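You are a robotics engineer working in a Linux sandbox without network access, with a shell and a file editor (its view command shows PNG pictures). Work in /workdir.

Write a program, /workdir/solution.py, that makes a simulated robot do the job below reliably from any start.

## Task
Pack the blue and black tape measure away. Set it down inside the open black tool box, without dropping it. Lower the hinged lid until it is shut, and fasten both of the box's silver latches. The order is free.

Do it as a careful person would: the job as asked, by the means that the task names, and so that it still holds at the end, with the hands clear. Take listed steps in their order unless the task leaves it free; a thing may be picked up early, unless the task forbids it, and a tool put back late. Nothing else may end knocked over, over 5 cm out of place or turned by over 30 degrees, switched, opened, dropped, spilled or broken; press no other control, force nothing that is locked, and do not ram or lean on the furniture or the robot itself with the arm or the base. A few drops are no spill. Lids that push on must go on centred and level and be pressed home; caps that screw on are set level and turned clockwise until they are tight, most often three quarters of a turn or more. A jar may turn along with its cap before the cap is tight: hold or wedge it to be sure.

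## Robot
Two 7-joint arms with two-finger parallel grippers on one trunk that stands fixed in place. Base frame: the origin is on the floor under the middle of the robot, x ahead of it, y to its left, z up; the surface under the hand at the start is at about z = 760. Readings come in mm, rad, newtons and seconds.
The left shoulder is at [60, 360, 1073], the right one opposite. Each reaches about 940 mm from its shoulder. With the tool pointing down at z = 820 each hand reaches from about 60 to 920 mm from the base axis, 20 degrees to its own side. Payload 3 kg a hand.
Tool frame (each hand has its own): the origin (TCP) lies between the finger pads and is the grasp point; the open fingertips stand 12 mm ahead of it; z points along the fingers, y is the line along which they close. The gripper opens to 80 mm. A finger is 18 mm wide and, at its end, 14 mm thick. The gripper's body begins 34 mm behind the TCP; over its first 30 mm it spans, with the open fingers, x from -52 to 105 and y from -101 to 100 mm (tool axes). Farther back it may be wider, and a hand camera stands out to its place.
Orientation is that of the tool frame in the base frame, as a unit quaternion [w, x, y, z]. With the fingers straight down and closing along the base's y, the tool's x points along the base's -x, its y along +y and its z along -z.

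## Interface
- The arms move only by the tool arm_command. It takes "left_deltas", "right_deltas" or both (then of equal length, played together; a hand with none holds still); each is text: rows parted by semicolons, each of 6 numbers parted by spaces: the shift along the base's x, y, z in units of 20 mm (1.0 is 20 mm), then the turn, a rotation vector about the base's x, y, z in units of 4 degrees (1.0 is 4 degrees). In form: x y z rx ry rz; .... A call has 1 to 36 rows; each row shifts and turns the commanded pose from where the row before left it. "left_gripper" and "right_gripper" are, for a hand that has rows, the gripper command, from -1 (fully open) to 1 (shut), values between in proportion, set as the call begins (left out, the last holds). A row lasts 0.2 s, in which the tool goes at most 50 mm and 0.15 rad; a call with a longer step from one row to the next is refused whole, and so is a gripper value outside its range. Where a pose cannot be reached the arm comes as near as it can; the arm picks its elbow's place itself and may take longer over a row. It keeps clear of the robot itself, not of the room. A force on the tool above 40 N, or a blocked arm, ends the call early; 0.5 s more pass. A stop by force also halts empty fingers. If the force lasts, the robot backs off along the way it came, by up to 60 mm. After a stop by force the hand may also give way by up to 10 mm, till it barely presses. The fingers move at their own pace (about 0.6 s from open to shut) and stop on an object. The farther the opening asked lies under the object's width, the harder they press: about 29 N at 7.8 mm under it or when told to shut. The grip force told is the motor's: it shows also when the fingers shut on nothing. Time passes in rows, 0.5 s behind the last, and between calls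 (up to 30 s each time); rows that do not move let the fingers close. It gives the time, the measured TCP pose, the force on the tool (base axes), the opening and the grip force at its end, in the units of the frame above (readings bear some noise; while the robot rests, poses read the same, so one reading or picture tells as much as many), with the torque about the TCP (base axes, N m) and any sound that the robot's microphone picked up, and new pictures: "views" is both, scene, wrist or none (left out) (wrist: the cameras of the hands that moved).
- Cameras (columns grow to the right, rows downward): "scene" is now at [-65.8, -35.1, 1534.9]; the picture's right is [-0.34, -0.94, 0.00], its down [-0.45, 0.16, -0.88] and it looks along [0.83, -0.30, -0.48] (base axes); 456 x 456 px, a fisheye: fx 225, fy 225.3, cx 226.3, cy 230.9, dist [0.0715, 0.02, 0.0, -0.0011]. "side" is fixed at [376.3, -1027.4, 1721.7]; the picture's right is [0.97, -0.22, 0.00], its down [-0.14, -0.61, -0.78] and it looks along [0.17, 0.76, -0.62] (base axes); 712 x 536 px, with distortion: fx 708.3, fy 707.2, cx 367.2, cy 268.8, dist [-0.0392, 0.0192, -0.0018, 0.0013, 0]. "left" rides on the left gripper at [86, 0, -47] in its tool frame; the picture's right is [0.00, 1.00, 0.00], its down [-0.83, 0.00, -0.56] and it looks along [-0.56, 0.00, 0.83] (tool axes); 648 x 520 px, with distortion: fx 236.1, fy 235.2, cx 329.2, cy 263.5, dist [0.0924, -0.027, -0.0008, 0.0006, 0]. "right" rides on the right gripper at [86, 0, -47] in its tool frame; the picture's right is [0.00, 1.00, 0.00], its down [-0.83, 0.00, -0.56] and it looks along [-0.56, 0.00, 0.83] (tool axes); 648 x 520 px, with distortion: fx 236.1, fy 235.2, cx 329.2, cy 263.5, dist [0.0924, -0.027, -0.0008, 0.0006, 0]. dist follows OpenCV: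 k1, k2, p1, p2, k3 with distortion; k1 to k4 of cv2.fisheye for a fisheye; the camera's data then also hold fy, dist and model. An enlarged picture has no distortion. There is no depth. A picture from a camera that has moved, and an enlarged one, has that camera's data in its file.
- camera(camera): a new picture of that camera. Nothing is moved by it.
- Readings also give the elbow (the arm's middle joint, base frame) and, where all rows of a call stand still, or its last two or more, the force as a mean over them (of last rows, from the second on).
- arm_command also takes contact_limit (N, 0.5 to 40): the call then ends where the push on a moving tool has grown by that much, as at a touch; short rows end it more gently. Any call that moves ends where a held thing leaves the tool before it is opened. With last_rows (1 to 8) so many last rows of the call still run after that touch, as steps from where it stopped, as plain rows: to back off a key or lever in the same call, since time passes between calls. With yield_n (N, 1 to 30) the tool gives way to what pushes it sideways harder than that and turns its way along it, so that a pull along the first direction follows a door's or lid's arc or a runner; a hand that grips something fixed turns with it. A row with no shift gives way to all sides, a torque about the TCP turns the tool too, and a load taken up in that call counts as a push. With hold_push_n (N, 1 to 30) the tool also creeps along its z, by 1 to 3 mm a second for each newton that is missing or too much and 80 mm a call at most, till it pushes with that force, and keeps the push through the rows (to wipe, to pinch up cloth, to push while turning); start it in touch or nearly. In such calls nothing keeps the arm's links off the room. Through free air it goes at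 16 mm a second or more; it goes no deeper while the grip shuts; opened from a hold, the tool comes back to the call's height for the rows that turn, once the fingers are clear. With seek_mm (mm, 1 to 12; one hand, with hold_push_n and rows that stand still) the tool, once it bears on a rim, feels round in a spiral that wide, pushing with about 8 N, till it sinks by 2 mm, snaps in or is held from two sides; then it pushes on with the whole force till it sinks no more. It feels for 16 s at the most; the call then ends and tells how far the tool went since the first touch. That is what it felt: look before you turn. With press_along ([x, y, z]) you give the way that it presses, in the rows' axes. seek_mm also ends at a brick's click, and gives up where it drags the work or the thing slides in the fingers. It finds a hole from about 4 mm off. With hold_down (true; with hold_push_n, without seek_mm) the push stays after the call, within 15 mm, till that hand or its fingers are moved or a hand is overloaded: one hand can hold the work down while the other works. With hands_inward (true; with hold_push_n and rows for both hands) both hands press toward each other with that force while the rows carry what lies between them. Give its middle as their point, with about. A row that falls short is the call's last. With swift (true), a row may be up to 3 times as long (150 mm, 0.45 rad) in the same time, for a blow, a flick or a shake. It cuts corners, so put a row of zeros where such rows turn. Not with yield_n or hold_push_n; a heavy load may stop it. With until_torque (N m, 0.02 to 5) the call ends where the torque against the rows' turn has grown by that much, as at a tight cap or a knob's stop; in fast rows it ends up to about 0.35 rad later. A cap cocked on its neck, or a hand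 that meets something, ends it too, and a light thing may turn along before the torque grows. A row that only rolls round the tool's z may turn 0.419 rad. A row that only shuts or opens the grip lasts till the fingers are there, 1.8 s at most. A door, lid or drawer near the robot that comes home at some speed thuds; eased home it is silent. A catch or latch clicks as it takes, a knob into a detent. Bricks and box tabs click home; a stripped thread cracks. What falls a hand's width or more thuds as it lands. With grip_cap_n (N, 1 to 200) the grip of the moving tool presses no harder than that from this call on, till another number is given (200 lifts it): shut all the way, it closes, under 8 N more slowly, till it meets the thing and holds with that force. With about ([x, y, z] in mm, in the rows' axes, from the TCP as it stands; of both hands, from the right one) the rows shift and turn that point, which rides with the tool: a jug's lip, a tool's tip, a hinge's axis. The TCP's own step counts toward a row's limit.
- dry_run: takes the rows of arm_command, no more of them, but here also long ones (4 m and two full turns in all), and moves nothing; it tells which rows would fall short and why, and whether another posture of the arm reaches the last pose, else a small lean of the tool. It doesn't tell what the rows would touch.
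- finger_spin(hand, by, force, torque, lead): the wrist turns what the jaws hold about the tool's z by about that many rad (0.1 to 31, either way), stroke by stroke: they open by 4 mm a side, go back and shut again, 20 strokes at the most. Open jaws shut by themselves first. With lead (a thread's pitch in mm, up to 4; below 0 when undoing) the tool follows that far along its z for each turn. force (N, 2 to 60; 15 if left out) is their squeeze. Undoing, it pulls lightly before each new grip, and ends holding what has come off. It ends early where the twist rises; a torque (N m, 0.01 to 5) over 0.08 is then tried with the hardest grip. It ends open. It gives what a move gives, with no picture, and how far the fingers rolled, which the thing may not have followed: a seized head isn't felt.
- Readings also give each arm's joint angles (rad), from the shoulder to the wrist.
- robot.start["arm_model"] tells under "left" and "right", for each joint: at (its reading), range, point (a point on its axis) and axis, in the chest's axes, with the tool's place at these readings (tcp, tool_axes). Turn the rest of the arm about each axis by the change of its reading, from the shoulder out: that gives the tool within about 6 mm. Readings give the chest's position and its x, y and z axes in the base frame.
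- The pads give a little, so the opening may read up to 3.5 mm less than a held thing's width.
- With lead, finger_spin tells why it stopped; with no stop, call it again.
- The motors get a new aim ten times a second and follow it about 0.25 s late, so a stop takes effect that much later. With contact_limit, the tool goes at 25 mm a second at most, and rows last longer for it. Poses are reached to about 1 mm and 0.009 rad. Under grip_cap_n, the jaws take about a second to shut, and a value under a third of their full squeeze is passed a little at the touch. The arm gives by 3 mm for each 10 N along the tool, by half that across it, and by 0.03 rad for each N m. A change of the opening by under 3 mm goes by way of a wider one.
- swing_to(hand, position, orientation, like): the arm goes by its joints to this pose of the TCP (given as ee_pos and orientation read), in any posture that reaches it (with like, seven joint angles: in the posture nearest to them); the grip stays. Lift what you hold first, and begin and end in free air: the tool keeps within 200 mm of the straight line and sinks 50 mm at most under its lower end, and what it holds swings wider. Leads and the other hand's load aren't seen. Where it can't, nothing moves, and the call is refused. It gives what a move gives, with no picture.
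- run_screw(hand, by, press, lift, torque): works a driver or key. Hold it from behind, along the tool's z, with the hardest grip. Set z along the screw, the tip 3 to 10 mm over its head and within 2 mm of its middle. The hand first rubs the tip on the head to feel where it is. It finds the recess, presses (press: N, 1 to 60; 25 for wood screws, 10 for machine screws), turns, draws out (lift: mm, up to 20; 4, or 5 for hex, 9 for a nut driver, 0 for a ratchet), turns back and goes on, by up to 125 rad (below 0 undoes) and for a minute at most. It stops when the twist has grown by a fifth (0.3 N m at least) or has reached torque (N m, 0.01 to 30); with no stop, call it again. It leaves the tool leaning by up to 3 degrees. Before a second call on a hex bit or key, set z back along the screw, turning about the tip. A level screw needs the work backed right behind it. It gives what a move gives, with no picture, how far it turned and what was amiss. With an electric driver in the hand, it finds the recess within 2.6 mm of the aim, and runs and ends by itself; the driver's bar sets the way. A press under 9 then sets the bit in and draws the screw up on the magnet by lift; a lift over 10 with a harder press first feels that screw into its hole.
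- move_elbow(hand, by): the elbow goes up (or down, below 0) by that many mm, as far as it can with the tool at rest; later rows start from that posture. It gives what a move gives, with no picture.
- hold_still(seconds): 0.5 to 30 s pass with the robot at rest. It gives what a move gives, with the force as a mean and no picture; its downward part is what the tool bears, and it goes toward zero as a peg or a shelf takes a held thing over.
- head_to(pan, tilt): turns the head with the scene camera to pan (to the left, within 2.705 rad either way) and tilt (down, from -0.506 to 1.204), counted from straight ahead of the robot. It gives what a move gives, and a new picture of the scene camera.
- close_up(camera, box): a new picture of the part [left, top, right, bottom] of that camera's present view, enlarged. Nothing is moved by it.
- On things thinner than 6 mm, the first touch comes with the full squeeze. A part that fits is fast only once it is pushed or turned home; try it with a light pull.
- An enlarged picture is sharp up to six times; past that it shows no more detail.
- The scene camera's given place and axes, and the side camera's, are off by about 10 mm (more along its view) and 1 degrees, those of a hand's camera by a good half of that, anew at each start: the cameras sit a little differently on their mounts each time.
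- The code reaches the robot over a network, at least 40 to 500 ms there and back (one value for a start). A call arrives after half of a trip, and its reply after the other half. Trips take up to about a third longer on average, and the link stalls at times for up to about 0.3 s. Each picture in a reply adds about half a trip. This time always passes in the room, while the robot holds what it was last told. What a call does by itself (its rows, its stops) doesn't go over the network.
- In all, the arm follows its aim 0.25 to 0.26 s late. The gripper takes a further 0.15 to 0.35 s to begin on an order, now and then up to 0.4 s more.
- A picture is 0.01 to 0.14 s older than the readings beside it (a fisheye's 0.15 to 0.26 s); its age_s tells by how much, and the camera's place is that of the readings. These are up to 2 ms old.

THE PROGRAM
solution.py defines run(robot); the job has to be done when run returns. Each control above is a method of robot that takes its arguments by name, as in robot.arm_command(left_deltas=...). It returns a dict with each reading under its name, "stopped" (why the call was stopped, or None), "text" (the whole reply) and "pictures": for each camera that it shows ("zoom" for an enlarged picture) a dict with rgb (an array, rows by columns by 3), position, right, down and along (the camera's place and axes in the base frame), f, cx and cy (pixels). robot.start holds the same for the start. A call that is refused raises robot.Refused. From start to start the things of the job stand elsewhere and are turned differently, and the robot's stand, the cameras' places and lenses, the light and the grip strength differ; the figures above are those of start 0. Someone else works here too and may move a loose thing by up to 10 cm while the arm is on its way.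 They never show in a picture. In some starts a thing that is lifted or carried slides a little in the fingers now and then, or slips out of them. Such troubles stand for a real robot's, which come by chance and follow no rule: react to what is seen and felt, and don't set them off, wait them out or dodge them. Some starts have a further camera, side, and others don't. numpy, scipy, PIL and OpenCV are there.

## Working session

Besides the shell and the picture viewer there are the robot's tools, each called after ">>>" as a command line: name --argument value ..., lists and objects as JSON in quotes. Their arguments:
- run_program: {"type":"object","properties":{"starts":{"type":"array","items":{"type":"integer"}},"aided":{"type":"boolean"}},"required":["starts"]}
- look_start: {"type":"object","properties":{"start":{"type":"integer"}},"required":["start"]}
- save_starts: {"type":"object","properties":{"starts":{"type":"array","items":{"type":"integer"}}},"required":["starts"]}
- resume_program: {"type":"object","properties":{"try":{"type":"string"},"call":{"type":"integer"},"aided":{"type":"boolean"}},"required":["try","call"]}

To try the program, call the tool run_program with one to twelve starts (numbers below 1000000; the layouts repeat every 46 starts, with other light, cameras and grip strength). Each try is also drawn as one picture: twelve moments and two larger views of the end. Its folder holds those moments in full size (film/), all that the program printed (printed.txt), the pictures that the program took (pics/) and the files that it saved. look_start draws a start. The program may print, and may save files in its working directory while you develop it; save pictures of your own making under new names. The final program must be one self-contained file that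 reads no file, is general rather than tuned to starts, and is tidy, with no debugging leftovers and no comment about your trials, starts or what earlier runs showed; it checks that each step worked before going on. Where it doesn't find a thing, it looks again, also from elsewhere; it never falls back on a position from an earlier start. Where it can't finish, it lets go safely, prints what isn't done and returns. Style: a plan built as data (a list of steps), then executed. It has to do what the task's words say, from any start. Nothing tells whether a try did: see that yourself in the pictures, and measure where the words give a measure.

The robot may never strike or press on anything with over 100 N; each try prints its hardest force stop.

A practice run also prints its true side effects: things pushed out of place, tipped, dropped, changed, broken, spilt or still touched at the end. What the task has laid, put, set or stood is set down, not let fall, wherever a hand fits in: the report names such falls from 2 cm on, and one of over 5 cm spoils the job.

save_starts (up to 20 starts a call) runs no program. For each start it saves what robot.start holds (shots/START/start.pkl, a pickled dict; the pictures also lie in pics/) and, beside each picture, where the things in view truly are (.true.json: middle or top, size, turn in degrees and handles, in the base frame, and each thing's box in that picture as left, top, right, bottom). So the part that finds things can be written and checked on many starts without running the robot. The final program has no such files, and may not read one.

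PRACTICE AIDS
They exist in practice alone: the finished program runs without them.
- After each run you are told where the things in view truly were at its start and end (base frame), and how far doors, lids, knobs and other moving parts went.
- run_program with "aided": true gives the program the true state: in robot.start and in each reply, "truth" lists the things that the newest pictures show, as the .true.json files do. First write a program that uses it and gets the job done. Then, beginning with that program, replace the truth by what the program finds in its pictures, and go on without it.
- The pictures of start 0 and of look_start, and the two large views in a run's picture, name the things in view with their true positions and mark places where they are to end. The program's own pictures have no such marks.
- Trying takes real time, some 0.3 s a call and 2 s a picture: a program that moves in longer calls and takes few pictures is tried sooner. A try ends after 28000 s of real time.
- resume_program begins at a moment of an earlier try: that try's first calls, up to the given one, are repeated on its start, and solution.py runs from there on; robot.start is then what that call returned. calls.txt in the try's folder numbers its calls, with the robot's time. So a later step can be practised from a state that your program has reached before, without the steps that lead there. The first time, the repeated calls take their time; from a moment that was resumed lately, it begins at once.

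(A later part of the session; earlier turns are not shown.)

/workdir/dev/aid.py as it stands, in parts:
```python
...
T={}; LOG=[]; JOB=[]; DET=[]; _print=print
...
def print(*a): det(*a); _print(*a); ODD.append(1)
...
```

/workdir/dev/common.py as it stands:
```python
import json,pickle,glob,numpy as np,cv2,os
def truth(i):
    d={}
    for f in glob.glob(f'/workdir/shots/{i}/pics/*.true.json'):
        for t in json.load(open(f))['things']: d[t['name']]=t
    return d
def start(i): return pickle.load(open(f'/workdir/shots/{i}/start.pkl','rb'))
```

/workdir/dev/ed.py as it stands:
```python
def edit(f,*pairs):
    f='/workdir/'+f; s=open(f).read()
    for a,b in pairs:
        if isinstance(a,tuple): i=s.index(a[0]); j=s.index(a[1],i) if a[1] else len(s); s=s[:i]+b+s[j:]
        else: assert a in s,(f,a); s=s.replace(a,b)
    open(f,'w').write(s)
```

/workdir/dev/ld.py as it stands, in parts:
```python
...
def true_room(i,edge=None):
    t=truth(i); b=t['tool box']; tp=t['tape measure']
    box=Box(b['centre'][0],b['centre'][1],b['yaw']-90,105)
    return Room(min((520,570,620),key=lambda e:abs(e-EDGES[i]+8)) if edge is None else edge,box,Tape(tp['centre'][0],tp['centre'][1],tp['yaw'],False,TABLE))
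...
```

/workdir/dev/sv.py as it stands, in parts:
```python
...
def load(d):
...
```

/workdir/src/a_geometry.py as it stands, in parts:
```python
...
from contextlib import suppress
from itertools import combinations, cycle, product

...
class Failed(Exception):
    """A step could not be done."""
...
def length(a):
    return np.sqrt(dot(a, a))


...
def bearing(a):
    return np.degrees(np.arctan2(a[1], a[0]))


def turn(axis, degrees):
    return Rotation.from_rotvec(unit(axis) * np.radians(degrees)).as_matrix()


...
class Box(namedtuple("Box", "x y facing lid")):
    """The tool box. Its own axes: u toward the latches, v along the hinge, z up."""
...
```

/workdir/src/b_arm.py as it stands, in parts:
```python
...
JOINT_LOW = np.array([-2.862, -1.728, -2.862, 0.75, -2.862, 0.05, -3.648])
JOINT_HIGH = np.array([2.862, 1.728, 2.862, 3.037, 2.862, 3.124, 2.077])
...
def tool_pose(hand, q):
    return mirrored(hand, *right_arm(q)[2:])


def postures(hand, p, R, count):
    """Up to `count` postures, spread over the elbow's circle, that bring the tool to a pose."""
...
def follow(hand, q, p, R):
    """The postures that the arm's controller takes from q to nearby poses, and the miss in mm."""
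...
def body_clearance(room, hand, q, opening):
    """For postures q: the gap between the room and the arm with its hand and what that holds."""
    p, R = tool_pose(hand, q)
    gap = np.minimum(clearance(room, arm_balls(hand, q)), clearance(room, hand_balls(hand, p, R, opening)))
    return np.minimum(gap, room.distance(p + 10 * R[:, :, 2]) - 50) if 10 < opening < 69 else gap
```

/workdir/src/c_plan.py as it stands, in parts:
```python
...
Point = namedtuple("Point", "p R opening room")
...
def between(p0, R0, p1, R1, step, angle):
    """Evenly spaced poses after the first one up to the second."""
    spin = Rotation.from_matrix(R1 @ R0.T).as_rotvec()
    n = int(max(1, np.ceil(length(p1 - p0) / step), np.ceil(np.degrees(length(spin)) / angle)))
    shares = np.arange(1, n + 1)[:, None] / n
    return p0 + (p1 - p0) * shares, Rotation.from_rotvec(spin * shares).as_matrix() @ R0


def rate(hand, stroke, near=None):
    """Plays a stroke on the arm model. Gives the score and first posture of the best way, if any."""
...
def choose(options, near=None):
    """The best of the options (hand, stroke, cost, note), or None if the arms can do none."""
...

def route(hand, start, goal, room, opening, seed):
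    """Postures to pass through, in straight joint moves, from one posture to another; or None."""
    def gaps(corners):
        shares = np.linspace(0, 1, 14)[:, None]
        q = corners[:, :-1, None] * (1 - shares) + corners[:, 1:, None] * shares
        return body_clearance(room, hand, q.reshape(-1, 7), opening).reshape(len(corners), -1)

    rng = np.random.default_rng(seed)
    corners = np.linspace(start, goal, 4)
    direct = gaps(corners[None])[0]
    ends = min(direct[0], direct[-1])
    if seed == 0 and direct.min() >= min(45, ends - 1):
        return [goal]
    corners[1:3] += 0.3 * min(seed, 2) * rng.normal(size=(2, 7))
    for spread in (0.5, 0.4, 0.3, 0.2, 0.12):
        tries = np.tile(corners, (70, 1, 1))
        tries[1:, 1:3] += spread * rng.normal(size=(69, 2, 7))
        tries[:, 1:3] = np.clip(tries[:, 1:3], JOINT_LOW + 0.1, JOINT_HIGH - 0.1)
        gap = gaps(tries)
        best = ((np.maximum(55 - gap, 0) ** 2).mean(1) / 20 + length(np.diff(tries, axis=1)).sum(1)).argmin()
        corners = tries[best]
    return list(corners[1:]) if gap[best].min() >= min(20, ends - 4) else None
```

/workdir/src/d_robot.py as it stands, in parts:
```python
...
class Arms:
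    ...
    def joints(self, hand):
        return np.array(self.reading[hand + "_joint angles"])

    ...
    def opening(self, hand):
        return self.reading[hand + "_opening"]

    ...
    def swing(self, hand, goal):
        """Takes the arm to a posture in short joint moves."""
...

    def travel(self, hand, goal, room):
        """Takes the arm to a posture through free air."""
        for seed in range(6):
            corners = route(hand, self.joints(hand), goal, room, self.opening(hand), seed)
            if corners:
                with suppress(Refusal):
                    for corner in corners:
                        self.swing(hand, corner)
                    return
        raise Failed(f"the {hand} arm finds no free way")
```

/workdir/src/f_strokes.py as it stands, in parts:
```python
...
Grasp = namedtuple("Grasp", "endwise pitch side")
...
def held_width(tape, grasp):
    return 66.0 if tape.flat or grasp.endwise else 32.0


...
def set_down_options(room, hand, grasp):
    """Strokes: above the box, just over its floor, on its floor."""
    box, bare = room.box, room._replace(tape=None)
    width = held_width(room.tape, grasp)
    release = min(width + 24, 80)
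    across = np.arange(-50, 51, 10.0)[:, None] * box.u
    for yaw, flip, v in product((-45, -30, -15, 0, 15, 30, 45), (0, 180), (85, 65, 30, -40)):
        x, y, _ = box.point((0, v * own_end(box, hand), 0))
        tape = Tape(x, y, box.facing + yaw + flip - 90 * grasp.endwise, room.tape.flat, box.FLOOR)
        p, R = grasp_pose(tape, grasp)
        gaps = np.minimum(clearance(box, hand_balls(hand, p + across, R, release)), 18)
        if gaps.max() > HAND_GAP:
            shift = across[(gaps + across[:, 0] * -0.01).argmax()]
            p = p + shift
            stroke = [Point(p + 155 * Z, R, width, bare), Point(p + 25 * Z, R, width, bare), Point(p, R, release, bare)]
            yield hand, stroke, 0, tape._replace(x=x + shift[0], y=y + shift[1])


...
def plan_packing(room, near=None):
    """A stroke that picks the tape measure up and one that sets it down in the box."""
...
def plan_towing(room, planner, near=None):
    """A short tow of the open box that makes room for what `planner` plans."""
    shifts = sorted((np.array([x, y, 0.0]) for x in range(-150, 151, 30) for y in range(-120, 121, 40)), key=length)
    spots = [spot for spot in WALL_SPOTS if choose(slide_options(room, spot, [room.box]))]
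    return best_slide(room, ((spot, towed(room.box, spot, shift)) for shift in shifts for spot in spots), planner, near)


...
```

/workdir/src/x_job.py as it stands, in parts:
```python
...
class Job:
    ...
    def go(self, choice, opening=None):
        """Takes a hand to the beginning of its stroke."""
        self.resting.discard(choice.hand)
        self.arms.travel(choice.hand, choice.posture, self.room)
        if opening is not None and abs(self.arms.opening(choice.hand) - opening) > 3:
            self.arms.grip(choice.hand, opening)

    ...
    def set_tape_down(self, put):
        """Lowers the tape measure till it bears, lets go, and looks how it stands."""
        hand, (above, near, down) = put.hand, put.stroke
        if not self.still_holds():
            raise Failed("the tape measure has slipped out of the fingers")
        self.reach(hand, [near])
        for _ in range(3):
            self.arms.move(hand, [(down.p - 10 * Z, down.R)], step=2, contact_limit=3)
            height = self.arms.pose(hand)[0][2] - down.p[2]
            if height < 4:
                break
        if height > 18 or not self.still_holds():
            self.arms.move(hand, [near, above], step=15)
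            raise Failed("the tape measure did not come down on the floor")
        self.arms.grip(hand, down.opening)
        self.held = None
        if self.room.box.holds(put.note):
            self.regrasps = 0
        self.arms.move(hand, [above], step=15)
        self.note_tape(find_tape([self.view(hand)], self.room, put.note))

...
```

```bash
cd /workdir && cat > /tmp/e1.py <<'EOF'
exec(open('/workdir/dev/ed.py').read())
edit('src/c_plan.py',(('def route(',None),'''def joint_gaps(room, hand, corners, opening):
    """The clearance along straight joint moves through the corners, for each of several ways."""
    shares = np.linspace(0, 1, 14)[:, None]
    q = corners[:, :-1, None] * (1 - shares) + corners[:, 1:, None] * shares
    return body_clearance(room, hand, q.reshape(-1, 7), opening).reshape(len(corners), -1)


def route(hand, start, goal, room, opening, seed):
    """Postures to pass through, in straight joint moves, from one posture to another; or None."""
    rng = np.random.default_rng(seed)
    corners = np.linspace(start, goal, 4)
    direct = joint_gaps(room, hand, corners[None], opening)[0]
    ends = min(direct[0], direct[-1])
    if seed == 0 and direct.min() >= min(45, ends - 1):
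        return [goal]
    corners[1:3] += 0.3 * min(seed, 2) * rng.normal(size=(2, 7))
    for spread in (0.5, 0.4, 0.3, 0.2, 0.12):
        tries = np.tile(corners, (70, 1, 1))
        tries[1:, 1:3] += spread * rng.normal(size=(69, 2, 7))
        tries[:, 1:3] = np.clip(tries[:, 1:3], JOINT_LOW + 0.1, JOINT_HIGH - 0.1)
        gap = joint_gaps(room, hand, tries, opening)
        best = ((np.maximum(55 - gap, 0) ** 2).mean(1) / 20 + length(np.diff(tries, axis=1)).sum(1)).argmin()
        corners = tries[best]
    return list(corners[1:]) if gap[best].min() >= min(20, ends - 4) else None


def level_route(hand, start, goal, room, opening):
    """The same for a hand with a load, which stays upright, low and over the bench."""
    (p0, p1), (R0, R1) = tool_pose(hand, np.array([start, goal]))
    angle, found = bearing((R1 @ R0.T)[:, 0]), []
    for spin in (angle, angle - np.copysign(360, angle)):
        ways, costs = start[None, None], np.zeros(1)
        for share in np.linspace(0, 1, 7):
            places = p0 + share * (p1 - p0) + list(product((0, -50), (0, -70, 70), (30, 80, 140, 210)))
            q = np.concatenate([postures(hand, p, turn(Z, share * spin) @ R0, 16) for p in places] + [[start, goal]])
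            p, gap = tool_pose(hand, q)[0], body_clearance(room, hand, q, opening)
            own = np.maximum(35 - gap, 0) ** 2 / 200 + (p[:, 2] - p0[2] + 3 * np.maximum(room.edge + 50 - p[:, 0], 0)) / 600
            totals = costs + length(q[:, None] - ways[:, -1]) ** 2 + own[:, None]
            ways, costs = np.concatenate([ways[totals.argmin(1)], q[:, None]], 1), totals.min(1)
        costs += length(goal - ways[:, -1]) ** 2
        way = np.vstack([ways[costs.argmin()], goal])
        gap = joint_gaps(room, hand, way[None], opening)[0]
        if gap.min() >= min(20, gap[0] - 4, gap[-1] - 4):
            found.append((costs.min(), list(way[1:])))
    return min(found, key=lambda pair: pair[0])[1] if found else None
'''))
EOF
python3 /tmp/e1.py
cat > dev/p3.py <<'EOF'
exec(open('/workdir/dev/ld.py').read())
import pickle,os
def stats(h,q,c,room):
    Q=np.concatenate([np.linspace(a,b,20) for a,b in zip([q]+c,c)]); P,R=tool_pose(h,Q)
    up=R@(R[0].T@Z); tilt=np.degrees(np.arccos(up[:,2].clip(-1,1)))
    return f"tilt {tilt.max():.0f} z {P[:,2].max():.0f} edge {P[:,0].min()-room.edge:.0f} step {np.abs(np.diff([q]+c,axis=0)).max():.1f} len {length(np.diff(P,axis=0)).sum():.0f}/{length(P[0]-P[-1]):.0f}"
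def case(i):
    g=f'/workdir/dev/out/carry{i}.pkl'
    room=true_room(i); f=f'/workdir/dev/out/room{i}.pkl'
    if os.path.exists(f): room=room._replace(box=Box(*pickle.load(open(f,'rb'))))
    if os.path.exists(g): 
        h,q,goal,note=pickle.load(open(g,'rb')); return room,h,q,goal,Grasp(*note)
    pl=plan_packing(room)
    if not pl:
        c=plan_towing(room,plan_packing); room=room._replace(box=c.note[1]); pickle.dump(tuple(room.box),open(f,'wb')); pl=plan_packing(room)
    pick=pl[0]; h=pick.hand; q=pick.posture[None]
    for a,b in zip(pick.stroke,pick.stroke[1:]):
        for p,R in zip(*between(a.p,a.R,b.p,b.R,30,10)): q,_=follow(h,q,p[None],R[None])
    q=q[0]; put=choose(set_down_options(room,h,pick.note),{h:q})
    pickle.dump((h,q,put.posture,tuple(pick.note)),open(g,'wb'))
    return room,h,q,put.posture,pick.note
if __name__=='__main__':
  for i in map(int,sys.argv[1:]):
    room,h,q,goal,note=case(i); bare=room._replace(tape=None); w=held_width(room.tape,note); t=time.time()
    c=level_route(h,q,goal,bare,w)
    print(i,h[0],tuple(map(int,note)),'dq',np.abs(goal-q).max().round(1),stats(h,q,c,room) if c else None,f'{time.time()-t:.1f}s',flush=True)
EOF
(python3 dev/p3.py $(seq 0 22) > /tmp/p3a.txt 2>&1 &  python3 dev/p3.py $(seq 23 45) > /tmp/p3b.txt 2>&1; wait); cat /tmp/p3a.txt /tmp/p3b.txt
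```

```text
0 r (0, 15, 1) dq 1.9 tilt 0 z 993 edge 142 step 0.3 len 443/398 1.3s
1 r (0, 30, 1) dq 3.5 tilt 2 z 993 edge 115 step 0.7 len 673/488 1.9s
2 l (0, 0, 1) dq 0.9 tilt 0 z 993 edge 99 step 0.2 len 392/378 1.4s
3 r (0, 30, 1) dq 1.9 tilt 0 z 992 edge 75 step 0.3 len 393/275 1.7s
4 r (0, 15, 1) dq 2.1 tilt 1 z 994 edge 85 step 0.5 len 552/535 1.7s
5 r (0, 15, 1) dq 0.9 None 1.6s
6 r (0, 0, 1) dq 0.4 tilt 0 z 992 edge 142 step 0.2 len 336/330 1.9s
7 r (0, 30, 1) dq 0.5 tilt 1 z 992 edge 48 step 0.3 len 347/337 1.4s
8 r (0, 15, -1) dq 2.7 tilt 1 z 993 edge 76 step 0.5 len 704/488 1.7s
9 r (0, 0, 1) dq 1.9 tilt 0 z 994 edge 46 step 0.3 len 522/446 1.6s
10 r (1, 30, 1) dq 2.6 tilt 1 z 989 edge 71 step 0.5 len 669/477 1.2s
11 r (0, 0, 1) dq 0.8 tilt 0 z 992 edge 130 step 0.2 len 297/284 1.5s
12 r (0, 30, 1) dq 1.1 tilt 0 z 993 edge 83 step 0.2 len 444/407 1.1s
13 r (0, 0, 1) dq 0.9 tilt 0 z 993 edge 42 step 0.2 len 301/284 1.2s
14 r (0, 30, -1) dq 3.5 tilt 2 z 992 edge 49 step 0.6 len 542/489 1.2s
15 r (0, 30, -1) dq 2.1 tilt 1 z 992 edge 74 step 0.4 len 443/372 1.4s
16 r (1, 15, 1) dq 0.8 tilt 0 z 990 edge 35 step 0.2 len 245/208 1.3s
17 r (1, 15, 1) dq 1.1 None 1.5s
18 r (0, 30, 1) dq 0.9 tilt 0 z 992 edge 62 step 0.2 len 388/372 1.2s
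19 r (0, 0, 1) dq 0.8 tilt 0 z 993 edge 142 step 0.2 len 361/349 1.2s
20 r (0, 0, 1) dq 1.0 tilt 0 z 993 edge 106 step 0.2 len 376/362 1.3s
21 r (0, 30, -1) dq 2.6 tilt 1 z 992 edge 54 step 0.5 len 587/495 1.3s
22 r (0, 15, 1) dq 2.3 tilt 0 z 993 edge 97 step 0.4 len 400/284 1.3s
23 r (0, 30, 1) dq 0.8 tilt 0 z 992 edge 67 step 0.2 len 483/457 1.2s
24 r (0, 30, -1) dq 5.0 None 1.2s
25 l (0, 30, 1) dq 2.4 tilt 1 z 1040 edge 114 step 0.5 len 571/467 1.2s
26 r (0, 30, 1) dq 2.1 tilt 1 z 993 edge 61 step 0.4 len 710/697 1.7s
27 r (0, 30, 1) dq 0.8 tilt 0 z 993 edge 78 step 0.2 len 338/271 1.7s
28 r (0, 30, 1) dq 2.7 tilt 1 z 992 edge 69 step 0.5 len 554/505 1.2s
29 r (0, 30, -1) dq 0.7 tilt 0 z 1042 edge 45 step 0.2 len 406/333 1.8s
30 r (0, 30, -1) dq 2.9 tilt 1 z 992 edge 47 step 0.6 len 676/633 1.5s
31 r (0, 30, 1) dq 3.6 tilt 2 z 1041 edge 60 step 0.7 len 693/452 1.2s
32 r (0, 15, 1) dq 1.5 tilt 0 z 994 edge 124 step 0.4 len 450/309 1.1s
33 r (0, 30, 1) dq 2.2 tilt 1 z 992 edge 70 step 0.4 len 557/484 1.3s
34 r (0, 30, 1) dq 1.8 tilt 1 z 993 edge 89 step 0.3 len 376/210 1.2s
35 r (1, 15, 1) dq 0.7 tilt 0 z 989 edge 52 step 0.3 len 488/221 1.2s
36 r (0, 0, 1) dq 1.3 tilt 0 z 994 edge 84 step 0.3 len 575/555 1.3s
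37 r (0, 15, -1) dq 1.4 tilt 0 z 993 edge 138 step 0.3 len 256/235 1.0s
38 r (0, 30, -1) dq 0.6 tilt 0 z 992 edge 67 step 0.2 len 400/336 1.2s
39 r (0, 15, 1) dq 1.8 None 1.2s
40 r (0, 30, -1) dq 0.8 tilt 0 z 993 edge 95 step 0.3 len 435/401 1.3s
41 r (0, 30, 1) dq 0.7 tilt 0 z 992 edge 82 step 0.2 len 384/349 1.3s
42 r (0, 15, 1) dq 1.2 tilt 0 z 1043 edge 179 step 0.3 len 376/300 1.1s
43 r (0, 0, -1) dq 0.7 tilt 0 z 993 edge 111 step 0.2 len 237/220 1.2s
44 r (0, 30, 1) dq 3.0 tilt 1 z 992 edge 67 step 0.5 len 562/351 1.3s
45 r (1, 15, 1) dq 2.4 tilt 0 z 989 edge 50 step 0.4 len 646/330 1.5s
```

```bash
cd /workdir && cat > /tmp/t.py <<'EOF'
import sys
src=open('/workdir/dev/p3.py').read().replace("if __name__=='__main__':","if 0:")
exec(src)
jg=joint_gaps
def joint_gaps(room,hand,corners,opening):
    g=jg(room,hand,corners,opening); print('   ',g[0].reshape(-1,14).min(1), 'ends',g[0][[0,-1]], 'steps',np.abs(np.diff(corners[0],axis=0)).max(1)); return g
for i in (5,17,24,39):
    room,h,q,goal,note=case(i); bare=room._replace(tape=None); w=held_width(room.tape,note)
    print(i,room, q, goal); level_route(h,q,goal,bare,w)
EOF
python3 /tmp/t.py
```

```text
5 Room(edge=620, box=Box(x=714.0, y=65.0, facing=-182.0, lid=105), tape=Tape(x=862.0, y=-316.0, yaw=55.0, flat=False, floor=760.0)) [-0.07  0.88  0.13  1.07  0.13  1.05 -1.01] [-0.01  0.88  0.75  1.23 -0.33  1.33 -1.92]
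    [55.1  55.1  73.11 60.    3.94 43.04 45.48 20.57] ends [55.1  20.57] steps [0.   0.2  0.29 0.15 0.2  0.29 0.15 0.08]
    [ 55.1   55.1   55.1   55.1   55.1   55.1   55.1  -39.27] ends [55.1  20.57] steps [0.   0.   0.   0.   0.   0.   0.   0.92]
17 Room(edge=620, box=Box(x=740.0, y=19.0, facing=-181.0, lid=105), tape=Tape(x=860.0, y=-278.0, yaw=143.0, flat=False, floor=760.0)) [-0.01  0.87  0.12  1.09  0.12  1.01 -0.92] [-0.02  0.88  0.67  1.19 -0.28  1.36 -2.04]
    [43.6  43.6  53.34  4.53 45.7  45.21 36.86 17.71] ends [43.6  17.71] steps [0.   0.31 0.18 0.18 0.2  0.14 0.2  0.12]
    [ 43.6   43.6   43.6   43.6   43.6   43.6  -25.47  17.71] ends [43.6  17.71] steps [0.   0.   0.   0.   0.   0.   1.   0.12]
24 Room(edge=620, box=Box(x=768.0, y=151.0, facing=-168.0, lid=105), tape=Tape(x=778.0, y=-145.0, yaw=-101.0, flat=False, floor=760.0)) [-0.02  0.66  0.28  1.51  0.43  0.83  1.69] [ 0.37  1.02  0.29  0.98 -0.18  0.66 -3.3 ]
    [63.81 63.81 63.81 63.81 63.81 63.81 14.91 20.77] ends [63.81 20.77] steps [0.   0.   0.   0.   0.   0.   4.7  0.46]
    [63.81 63.81 63.81 63.81  5.79 30.26 39.61 20.77] ends [63.81 20.77] steps [0.   0.   0.   0.   2.83 0.83 1.04 0.46]
39 Room(edge=620, box=Box(x=np.float64(684.4258102695858), y=np.float64(78.26509114361119), facing=np.float64(-187.76670944985668), lid=105), tape=Tape(x=852.0, y=-258.0, yaw=-175.0, flat=False, floor=760.0)) [ 0.01  0.78  0.17  1.28 -0.17  0.84  0.13] [-0.13  0.85  0.91  1.42 -0.41  1.23 -1.72]
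    [11.45 66.38 46.49 -8.45 29.52 39.53 39.53 20.57] ends [11.45 20.57] steps [0.12 0.37 0.35 0.18 0.26 0.43 0.23 0.06]
    [ 11.45 -48.73  20.57  20.57  20.57  20.57  49.82  20.57] ends [11.45 20.57] steps [0.12 1.73 0.   0.   0.   0.63 0.63 0.06]
```

```bash
cd /workdir && cat > /tmp/e1.py <<'EOF'
exec(open('/workdir/dev/ed.py').read())
edit('src/c_plan.py',(('def level_route(',None),'''def level_route(hand, start, goal, room, opening):
    """The same for a hand with a load, which stays upright, low and over the bench."""
    (p0, p1), (R0, R1) = tool_pose(hand, np.array([start, goal]))
    angle, offsets = bearing((R1 @ R0.T)[:, 0]), np.array(list(product((0, -50), (0, -70, 70), (30, 80, 140, 210))))
    best, best_cost = None, np.inf
    for spin in (angle, angle - np.copysign(360, angle)):
        ways, costs = start[None, None], np.zeros(1)
        for share in np.linspace(0, 1, 7):
            places, R = p0 + share * (p1 - p0) + offsets, turn(Z, share * spin) @ R0
            q = np.concatenate([postures(hand, p, R, 16) for p in places] + [[start, goal]])
            totals = costs + length(q[:, None] - ways[:, -1]) ** 2
            ways = np.concatenate([ways[totals.argmin(1)], q[:, None]], 1)
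            gap = joint_gaps(room, hand, ways[:, -2:], opening, 5)[:, 1:].min(1)
            x, _, z = tool_pose(hand, q)[0].T
            costs = totals.min(1) + np.maximum(35 - gap, 0) ** 2 / 200 + (z + 3 * np.maximum(room.edge + 50 - x, 0)) / 600
        costs += length(goal - ways[:, -1]) ** 2
        way = np.vstack([ways[costs.argmin()], goal])
        gap = joint_gaps(room, hand, way[None], opening)[0]
        if costs.min() < best_cost and gap.min() >= min(20, gap[0] - 4, gap[-1] - 4):
            best, best_cost = list(way[1:]), costs.min()
    return best
'''),('''def joint_gaps(room, hand, corners, opening):''','''def joint_gaps(room, hand, corners, opening, samples=14):'''),('shares = np.linspace(0, 1, 14)[:, None]','shares = np.linspace(0, 1, samples)[:, None]'))
EOF
python3 /tmp/e1.py
(python3 dev/p3.py $(seq 0 22) > /tmp/p3a.txt 2>&1 &  python3 dev/p3.py $(seq 23 45) > /tmp/p3b.txt 2>&1; wait); cat /tmp/p3a.txt /tmp/p3b.txt | awk '{ if ($0 ~ /None/ || $9>2 || $11>1000) print }'; tail -2 /tmp/p3a.txt
cat > /tmp/t.py <<'EOF'
src=open('/workdir/dev/p3.py').read().replace("if __name__=='__main__':","if 0:")
exec(src)
room,h,q,goal,note=case(24)
L=[]
for hand,stroke,cost,n in set_down_options(room,h,note):
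    r=rate(hand,stroke,{h:q})
    if r: L.append((round(r[0],1),np.abs(r[1]-q).max().round(1),round(n.yaw)))
print(sorted(L,reverse=True)[:20])
EOF
python3 /tmp/t.py
```

```text
1 r (0, 30, 1) dq 3.5 tilt 1 z 1041 edge 115 step 0.7 len 695/488 4.0s
24 r (0, 30, -1) dq 5.0 tilt 28 z 1102 edge 103 step 2.9 len 637/242 2.7s
25 l (0, 30, 1) dq 2.4 tilt 1 z 1040 edge 114 step 0.5 len 571/467 2.8s
29 r (0, 30, -1) dq 0.7 tilt 0 z 1042 edge 45 step 0.2 len 406/333 4.6s
31 r (0, 30, 1) dq 3.6 tilt 2 z 1041 edge 60 step 0.7 len 693/452 4.0s
21 r (0, 30, -1) dq 2.6 tilt 1 z 992 edge 54 step 0.5 len 587/495 4.7s
22 r (0, 15, 1) dq 2.3 tilt 0 z 993 edge 97 step 0.4 len 400/284 4.4s
[(np.float64(66.6), np.float64(5.0), 42)]
```

```bash
cd /workdir && cat > /tmp/e1.py <<'EOF'
exec(open('/workdir/dev/ed.py').read())
edit('src/a_geometry.py',('from itertools import','from functools import partial\nfrom itertools import'))
edit('src/d_robot.py',(('    def travel(',None),'''    def travel(self, hand, goal, room, loaded):
        """Takes the arm to a posture through free air."""
        for planner in [level_route] * loaded + [partial(route, seed=seed) for seed in range(6)]:
            corners = planner(hand, self.joints(hand), goal, room, self.opening(hand))
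            if corners:
                with suppress(Refusal):
                    for corner in corners:
                        self.swing(hand, corner)
                    return
        raise Failed(f"the {hand} arm finds no free way")
'''))
edit('src/x_job.py',('self.arms.travel(choice.hand, choice.posture, self.room)','self.arms.travel(choice.hand, choice.posture, self.room, bool(self.held) and self.held.hand == choice.hand)'),
 ('if height > 18 or','if height > 35 or'))
edit('src/f_strokes.py',('Point(p + 25 * Z, R, width, bare)','Point(p + 45 * Z, R, width, bare)'))
EOF
python3 /tmp/e1.py; cat src/e_camera.py src/g_box_vision.py src/h_tape_vision.py
```

```text
# ---------------------------------------------------------------- pictures

CAMERA_PLACE = np.array([86.0, 0.0, -47.0])
CAMERA_AXES = turn(Y, -34.2) @ turn(Z, 90)


def viewing_pose(eye, target, roll):
    """The tool pose that puts its camera at `eye`, looking at `target`."""
    R = axes(target - eye, heading(roll)) @ CAMERA_AXES.T
    return eye - R @ CAMERA_PLACE, R


def sample(image, pixels):
    """The image's values at pixels (..., 2)."""
    flat = pixels.reshape(-1, 2).astype(np.float32)
    grid = np.resize(flat, (len(flat) // 4096 + 1, min(len(flat), 4096), 2))
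    values = cv2.remap(image, grid, None, cv2.INTER_LINEAR, borderMode=cv2.BORDER_REPLICATE)
    return values.reshape(-1, *image.shape[2:])[:len(flat)].reshape(pixels.shape[:-1] + image.shape[2:])


class View:
    """A hand camera's picture. `mount` is that camera's error: shift (mm) and turn (degrees)."""

    def __init__(self, picture, mount=np.zeros(6)):
        self.rgb = picture["rgb"]
        self.lens = np.array([[picture["f"], 0, picture["cx"]], [0, picture.get("fy", picture["f"]), picture["cy"]]])
        self.distortion = np.asarray(picture.get("dist", np.zeros(5)), float)
        self.told_eye = np.asarray(picture["position"], float)
        self.told_axes = np.array([picture["right"], picture["down"], picture["along"]], float).T
        self.correct(mount)
        self.grey = cv2.cvtColor(self.rgb, cv2.COLOR_RGB2GRAY)

    def correct(self, mount):
        self.eye = self.told_eye + self.told_axes @ mount[:3]
        self.axes = self.told_axes @ Rotation.from_rotvec(mount[3:], degrees=True).as_matrix()

    def project(self, points):
        """Pixels of points, and whether they lie in the picture."""
        c = (points - self.eye) @ self.axes
        depth = np.maximum(c[..., 2], 1)
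        x, y = c[..., 0] / depth, c[..., 1] / depth
        r2 = np.minimum(x * x + y * y, 3.5)
        k1, k2, p1, p2, k3 = self.distortion
        gain = 1 + r2 * (k1 + r2 * (k2 + r2 * k3))
        u = (x * gain + 2 * p1 * x * y + p2 * (r2 + 2 * x * x)) * self.lens[0, 0] + self.lens[0, 2]
        v = (y * gain + 2 * p2 * x * y + p1 * (r2 + 2 * y * y)) * self.lens[1, 1] + self.lens[1, 2]
        rows, columns = self.grey.shape
        inside = (c[..., 2] > 20) & (r2 < 2.6) & (u > 4) & (u < columns - 5) & (v > 4) & (v < rows - 5)
        return np.stack([u, v], -1), inside & ~self.behind_fingers(x, y)

    @staticmethod
    def behind_fingers(x, y):
        """Whether the open hand may hide the directions (x, y, 1)."""
        x = np.abs(x)
        return (y > 0.95) | ((y > 0.25) & (x > np.maximum(0.24, 0.9 * y - 0.42)) & (x < 0.3 + 1.25 * y))

    def seen_at(self, points, image=None):
        """What the picture shows at these points, and whether it shows them."""
        pixels, inside = self.project(points)
        return sample(self.grey if image is None else image, pixels), inside


def level_grid(low, high, z, pitch):
    """Points (rows along x, columns along y) on a level plane."""
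    x, y = np.meshgrid(np.arange(low[0], high[0], pitch), np.arange(low[1], high[1], pitch), indexing="ij")
    return np.stack([x, y, np.full(x.shape, float(z))], -1)


def find_mount(views):
    """The camera's mount error that makes details on the bench agree between its pictures."""
    sift = cv2.SIFT_create(3000, contrastThreshold=0.006, enable_precise_upscale=True)
    grid = level_grid((450, -1000), (1300, 1000), TABLE + 20, 2.0)
    details = []
    for view in views:
        plan, inside = view.seen_at(grid)
        keys = {key.pt: key for key in sift.detect(plan, cv2.erode(np.uint8(inside), np.ones((15, 15))))}
        for key in keys.values():
            key.angle = 0
        keys, marks = sift.compute(plan, list(keys.values()))
        if len(keys) > 10:
            points = grid[0, 0] + 2.0 * np.array([(key.pt[1], key.pt[0], 0) for key in keys])
            details.append((view, unit(points - view.eye) @ view.axes, marks))
    pairs = []
    for (first, a, marks_a), (second, b, marks_b) in combinations(details, 2):
        found = cv2.BFMatcher().knnMatch(marks_a, marks_b, k=2)
        both = np.array([(m.queryIdx, m.trainIdx) for m, n in found if m.distance < 0.8 * n.distance], int)
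        if len(both) and length(first.eye - second.eye) > 80:
            pairs.append((first, a[both[:, 0]], second, b[both[:, 1]]))

    def misses(mount):
        for view in views:
            view.correct(mount)
        result = [[]]
        for first, a, second, b in pairs:
            a, b, base = a @ first.axes.T, b @ second.axes.T, second.eye - first.eye
            result.append(np.cross(a, b) @ base / np.hypot(length(np.cross(a, base)), length(np.cross(b, base))))
        return np.concatenate(result) * views[0].lens[0, 0]

    mount, limits = np.zeros(6), np.array([25, 25, 25, 3, 3, 3])
    plausible = np.abs(misses(mount)) < 20
    for scale in (3.0, 1.0, 0.35):
        mount = least_squares(lambda m: np.r_[misses(m)[plausible], m / limits], mount, bounds=(-limits, limits),
                              loss="cauchy", f_scale=scale).x
    if (np.abs(misses(mount)) < 0.6).sum() < 80:
        raise Failed("the pictures of the bench agree too little")
    return mount


# ---------------------------------------------------------------- finding the box

def outline(low, high, corner, spacing):
    """Points and directions (2, n, 3) along a flat rectangle and its mirror image, corners left out."""
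    low, high = np.array(low, float), np.array(high, float)
    sides = []
    for k, base in product(np.flatnonzero(high - low), (low, high)):
        places = np.linspace(low[k] + corner, high[k] - corner, int((high[k] - low[k] - 2 * corner) / spacing) + 2)
        along = np.eye(3)[k]
        sides += [(base + (place - base[k]) * along, along) for place in places]
    sides += [(p * (1, -1, 1), along) for p, along in sides if low[1] > 0]
    return np.array(sides).swapaxes(0, 1)


RIM, FLOOR, TOP = (102, 198, 882), (92, 188, 768), (96, 191, 936)
BODY_LINES = np.concatenate([outline((-u, -v, z), (u, v, z), 14, 8) for u, v, z in (RIM, FLOOR, (94, 191, 762))] + [
    outline((112, 94, 853), (168, 130, 853), 4, 4), outline((106, 90, 855), (106, 134, 884), 4, 5)], 1)
LID_LINES = np.concatenate([
    outline((4, -197, 0), (208, 197, 0), 14, 8), outline((11, -190, 51), (200, 190, 51), 14, 8),
    outline((40, 100, 55), (172, 180, 55), 8, 8), outline((97, -60, 70), (115, 60, 70), 9, 4),
    outline((211, 93, 0), (211, 132, 23), 3, 4)], 1)
# Convex cores of the body and the lid as half spaces (normal, limit); they hide what lies behind them.
BODY_CORE = np.array([(1, 0, -.07, 37), (-1, 0, -.07, 37), (0, 1, -.06, 141), (0, -1, -.06, 141), (0, 0, 1, 878), (0, 0, -1, -700)])
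LID_CORE = np.array([(1, 0, .1, 204), (-1, 0, .1, -8), (0, 1, .1, 193), (0, -1, .1, 193), (0, 0, 1, 49), (0, 0, -1, -3)])


def crosses(points, eye, core):
    """Whether the lines of sight from points to an eye pass through a convex body."""
    here, there = points @ core[:, :3].T - core[:, 3], core[:, :3] @ eye - core[:, 3]
    share = here / (here - there + 1e-9)
    return np.where(here > there, share, 0).max(-1).clip(0) < np.where(here < there, share, 1).min(-1).clip(None, 1)


def hidden(box, points, eye):
    """Whether the box hides points from an eye."""
    p, e, hinge = box.local(points), box.local(eye), box.point(box.HINGE)
    inside = (np.abs(p[..., :2]) < np.add(FLOOR[:2], 1)).all(-1) & (p[..., 2] > FLOOR[2] - 2) & (p[..., 2] < RIM[2] - 8)
    at_rim = p + (e - p) * ((RIM[2] - p[..., 2]) / (e[2] - p[..., 2] + 1e-9))[..., None]
    by_body = np.where(inside, (np.abs(at_rim[..., :2]) > np.subtract(RIM[:2], 7)).any(-1), crosses(p, e, BODY_CORE))
    return by_body | crosses((points - hinge) @ box.lid_frame.T, box.lid_frame @ (eye - hinge), LID_CORE)


def box_lines(box):
    return (np.concatenate([box.point(BODY_LINES[0]), box.lid_point(LID_LINES[0])]),
            np.concatenate([BODY_LINES[1] @ box.frame, LID_LINES[1] @ box.lid_frame]))


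def edge_field(grey):
    """Thin edges as unit vectors at twice the angle of their normal; faint ones count less."""
    image = cv2.GaussianBlur(np.log(np.float32(grey) + 20), (0, 0), 0.8)
    dx, dy = (cv2.Sobel(image, -1, *order) * 1000 for order in ((1, 0), (0, 1)))
    power = dx * dx + dy * dy
    noise = np.sqrt(np.percentile(power[power > 0], 30))
    thin = cv2.Canny(np.int16(dx), np.int16(dy), noise, noise, L2gradient=True) > 0
    return np.dstack([dx * dx - dy * dy, 2 * dx * dy]) * np.float32(thin / (power + (3.5 * noise) ** 2))[..., None]


def blurred(field, width):
    return cv2.GaussianBlur(field, (0, 0), width) * np.float32(2.5 * width)


def sighting(view, box, points, directions):
    """Which of the points on lines a view shows, and the field that true edges would have there."""
    pixels, inside = view.project(points)
    shown = np.flatnonzero(inside & ~hidden(box, points, view.eye))
    du, dv = unit(view.project(points[shown] + directions[shown])[0] - pixels[shown] + 1e-9).T
    return shown, np.stack([dv * dv - du * du, -2 * du * dv], 1)


class BoxFit:
    """Tells how well the edges in some views agree with a pose of the box."""

    WIDTHS = (4.0, 2.0, 1.0)

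    def __init__(self, views):
        self.views = views
        self.fields = [{width: blurred(field, width) for width in self.WIDTHS}
                       for field in (edge_field(view.grey) for view in views)]

    def sightings(self, box):
        """The sighting of the box's lines in each view, and weights that make lines that fall together count as one."""
        points, directions = box_lines(box)
        sightings, crowds = [sighting(view, box, points, directions) for view in self.views], []
        for view, (shown, wanted) in zip(self.views, sightings):
            marks = np.c_[view.project(points[shown])[0], 3 * wanted]
            crowds.append(cKDTree(marks).query_ball_point(marks, 4.0, return_length=True))
        return sightings, 1 / np.concatenate(crowds)

    def agreement(self, box, width, sightings):
        points = box_lines(box)[0]
        return np.concatenate([dot(view.seen_at(points, fields[width])[0][shown], wanted)
                               for view, fields, (shown, wanted) in zip(self.views, self.fields, sightings)])

    def score(self, box, width, chance=0.1):
        sightings, weights = self.sightings(box)
        return (self.agreement(box, width, sightings) - chance) @ weights

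    def refine(self, box, widths=WIDTHS):
        for width in widths:
            sightings, weights = self.sightings(box)
            weights = weights ** min(width / 2, 1)
            simplex = np.array(box) + np.vstack([np.zeros(4), np.diag([2, 2, 0.6, 0.8])]) * width
            box = Box(*minimize(lambda pose: -self.agreement(Box(*pose), width, sightings) @ weights, box,
                                method="Nelder-Mead", options={"initial_simplex": simplex, "xatol": 0.15 * width, "fatol": 1e9}).x)
        return box


def box_places(views, rectangles, low, high):
    """Poses (x, y, facing) in an area at which level rectangles match the views' edges best."""
    responses = 0
    facings = np.arange(0, 180, 3)
    for u, v, z in rectangles:
        grid = level_grid(np.subtract(low, 230), np.add(high, 230), z, 2.0)
        field = 0
        for view in views:
            plan, inside = view.seen_at(grid)
            field = field + edge_field(plan) * cv2.erode(np.float32(inside), np.ones((7, 7)))[..., None]
        field = blurred(field, 2.5)[::2, ::2]
        points, directions = outline((-u, -v, 0), (u, v, 0), 12, 2)
        maps = []
        for facing in facings:
            kernel = np.zeros((115, 115), np.float32)
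            rows, columns, _ = np.int32(np.round(points @ turn(Z, facing).T / 4) + 57).T
            np.add.at(kernel, (rows, columns), directions[:, 1] - directions[:, 0])
            maps.append(cv2.filter2D(field @ np.float32([-cos(2 * facing), sin(2 * facing)]), -1, kernel)[57:-57, 57:-57])
        responses = responses + np.array(maps)
    peaks = np.argwhere(responses == maximum_filter(responses, (5, 11, 11), mode=("wrap", "nearest", "nearest")))
    peaks = peaks[np.argsort(-responses[tuple(peaks.T)])[:5]]
    return [(*grid[2 * (row + 57), 2 * (column + 57), :2], facings[k]) for k, row, column in peaks]


def find_box(views, guess=None):
    """The box's pose, looked for near a guess or on the whole bench; None if it is not to be seen."""
    fit = BoxFit(views)
    low, high = (np.subtract(guess[:2], 160), np.add(guess[:2], 160)) if guess else ((480, -500), (1000, 600))
    places = box_places(views, (RIM, TOP if guess and guess.lid < 45 else FLOOR), low, high)
    poses = [(x, y, facing + flip) for x, y, facing in places for flip in (0, 180)]
    if guess:
        poses = [pose for pose in poses if cos(pose[2] - guess.facing) > 0.5] + [guess[:3]]
    boxes = [max((Box(*pose, lid) for lid in range(0, 110, 7)), key=lambda box: fit.score(box, 4.0)) for pose in poses]
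    box = max(map(fit.refine, sorted(boxes, key=lambda box: -fit.score(box, 4.0))[:2]), key=lambda box: fit.score(box, 1.0))
    if guess and 1.15 * fit.score(guess := fit.refine(guess, (2.0, 1.0)), 1.0) > fit.score(box, 1.0):
        box = guess
    if fit.score(box, 1.0, chance=0.27) <= 0:
        return None
    return box._replace(lid=0) if box.lid < 4 else box


def latch_stands_off(views, box, end):
    """Whether the views show the long sides of this latch's plate standing out from the box."""
    fields = [blurred(edge_field(view.grey), 1.5) for view in views]
    marks = np.array([(out, side, 0) for out in range(17, 56, 3) for side in (-18, 18)])
    for rise in range(0, 61, 10):
        R = box.frame.T @ turn(Y, -rise)
        points, values = box.point((110, end * box.LATCH_V, 853)) + marks @ R.T, []
        for view, field in zip(views, fields):
            shown, wanted = sighting(view, box, points, np.tile(R[:, 0], (len(marks), 1)))
            values += list(dot(view.seen_at(points, field)[0][shown], wanted))
        if sum(values) > 0.3 * (len(values) + 8):
            return True
    return False


def find_edge(views, box):
    """The x of the bench's front edge: the longest line at its height in front of the box's middle."""
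    grid = level_grid((box.x - 330, -700), (box.x - 20, 700), TABLE, 2.0)
    votes = 0
    for view in views:
        plan, inside = view.seen_at(grid, np.float32(view.rgb) + 8)
        inside = cv2.erode(np.float32(inside & ~hidden(box, grid, view.eye)), np.ones((7, 7)))
        for image in (plan.mean(-1), 100 * plan[..., 2] / plan[..., 0]):
            votes = votes - blurred(edge_field(image)[..., 0] * inside, 1.5).sum(1)
    return grid[votes.argmax(), 0, 0]


# ---------------------------------------------------------------- finding the tape measure

CASE_RADIUS, CASE_HALF, DISC_RADIUS, DISC_HALF = 32.0, 14.6, 24.5, 18.4
DISC_CENTRE, BUTTON = np.array([-1.5, 0.0, 1.0]), np.array([23.0, 0.0, 27.0])


def blue_patches():
    """Places, normals and areas of the tape measure's blue parts: a ring on each face and a button."""
    patches = []
    for side, angle in product((1, -1), range(0, 360, 10)):
        out = np.array([cos(angle), 0, sin(angle)])
        patches += [(DISC_CENTRE + r * out + side * DISC_HALF * Y, side * Y, r * 0.52) for r in (17.5, 20.5, 23.5)]
        patches.append((DISC_CENTRE + DISC_RADIUS * out + side * (DISC_HALF - 1.2) * Y, out, 11.0))
    outward = unit(BUTTON)
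    for tilt, angle in product((20, 50, 80), range(0, 360, 30)):
        normal = turn(outward, angle) @ turn(Y, tilt) @ outward
        patches.append((BUTTON + 7 * normal - 4 * outward * cos(tilt), normal, 11.0 * sin(tilt)))
    return [np.array(column) for column in zip(*patches)]


PATCHES = blue_patches()


def bench_grid(room, z, pitch):
    return level_grid((room.edge, -700), (room.edge + 330, 620), z, pitch)


def blueness(view, room):
    """From 0 for grey and all other colours to 1 for a full blue; the bench gives the white balance."""
    logs = np.log(cv2.GaussianBlur(np.float32(view.rgb), (0, 0), 0.7) + 8)
    bench, inside = view.seen_at(bench_grid(room, TABLE, 10.0), logs)
    bench = bench[inside] if inside.sum() > 50 else logs.reshape(-1, 3)
    logs -= np.median(bench - bench[:, 1:2], axis=0)
    return np.clip((logs[..., 2] - logs[..., :2].max(-1) - 0.03) / 0.35, 0, 1)


class TapeFit:
    """Tells how well the blue in some views agrees with a pose of the tape measure near a place."""

    def __init__(self, blues, box, place):
        self.views = []
        for view, blue in blues:
            if view.project(place)[1] and not hidden(box, place + 20 * Z, view.eye):
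                scale = view.lens[0, 0] / dot(place - view.eye, view.axes[:, 2])
                blue = cv2.morphologyEx(blue, cv2.MORPH_TOPHAT, np.ones((int(24 * scale) | 1,) * 2))  # no broad patches
                around = cv2.boxFilter(blue, -1, (int(100 * scale),) * 2, normalize=False) / np.float32(scale)
                self.views.append((view, scale, around, {width: cv2.GaussianBlur(blue, (0, 0), width * scale) for width in (4, 1)}))

    def score(self, tape, width):
        """The overlap of the expected blue with the blue that is seen, from 0 to 1."""
        places, normals, areas = PATCHES
        R = turn(Z, tape.yaw) @ turn(X, 90 * tape.flat)
        points = tape.centre + places @ R.T
        overlap, total = 0, 1e-6
        for view, scale, around, blues in self.views:
            sight = unit((view.eye - tape.centre) @ R - places)
            share = (np.sign(places[:, 1]) * CASE_HALF - places[:, 1]) / (sight[:, 1] + 1e-9)
            at_case = places + sight * share[:, None] - DISC_CENTRE
            covered = np.where(np.abs(places[:, 1]) > CASE_HALF, (share > 0) & (length(at_case[:, ::2]) < CASE_RADIUS),
                               dot(sight, unit(BUTTON)) < -0.25)
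            blue, inside = view.seen_at(points, blues[width])
            depth = ((points - view.eye) @ view.axes[:, 2]).clip(20)
            pixels = areas * dot(normals, sight).clip(0) * view.lens[0, 0] ** 2 * length(points - view.eye) / depth ** 3
            weights = pixels / scale * (inside & ~covered)
            overlap += weights @ blue
            total += weights.sum() + max(view.seen_at(tape.centre, around)[0], weights @ blue)
        return 2 * overlap / total

    def refine(self, tape, width):
        simplex = np.array(tape[:3]) + np.vstack([np.zeros(3), np.diag([2, 2, 4])]) * width
        best = minimize(lambda pose: -self.score(Tape(*pose, *tape[3:]), width), tape[:3], method="Nelder-Mead",
                        options={"initial_simplex": simplex, "xatol": 0.3 * width, "fatol": 1}).x
        return Tape(*best, *tape[3:])


def blue_spots(blues, room):
    """Places over the bench where the views agree on a small blue thing."""
    grid = bench_grid(room, TABLE + 38, 4.0)
    votes, voters = 0, 1
    for view, blue in blues:
        plan, inside = view.seen_at(grid, blue)
        inside &= ~hidden(room.box, grid, view.eye)
        plan *= inside
        spots = cv2.GaussianBlur(plan, (0, 0), 4.5) - cv2.GaussianBlur(plan, (0, 0), 12)
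        votes, voters = votes + spots.clip(-1, 0.08), voters + inside
    votes = cv2.GaussianBlur(votes / np.sqrt(voters), (0, 0), 2)
    peaks = np.argwhere((votes == maximum_filter(votes, 17)) & (votes > 0.005))
    return [grid[tuple(peak)] for peak in sorted(peaks, key=lambda peak: -votes[tuple(peak)])[:5]]


def find_tape(views, room, guess=None):
    """The tape measure's pose, looked for near a guess or on the whole bench; None if it is not to be seen."""
    blues = [(view, blueness(view, room)) for view in views]
    places = blue_spots(blues, room)
    if guess:
        places = [guess.centre] + [place for place in places if length(place - guess.centre) < 150]
    best, best_score = None, 0.3
    for place in places:
        fit = TapeFit(blues, room.box, place)
        tape = Tape(place[0], place[1], 0, 0, TABLE)
        tape = tape._replace(floor=Box.FLOOR if room.box.holds(tape) else TABLE)
        tapes = [tape._replace(yaw=yaw, flat=flat) for flat in (0, 1, -1) for yaw in range(0, 360, 90 if flat else 30)]
        tapes = sorted((fit.refine(tape, 4) for tape in tapes), key=lambda tape: -fit.score(tape, 4))
        for tape in (fit.refine(tape, 1) for tape in tapes[:4] + [guess] * bool(guess)):
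            score = fit.score(tape, 1)
            if guess:  # a change has to show clearly
                score *= 0.83 ** sum((tape.flat != guess.flat, length(tape.centre - guess.centre) > 15))
            if score > best_score:
                best, best_score = tape, score
        if best_score > 0.4:
            break
    return best
```

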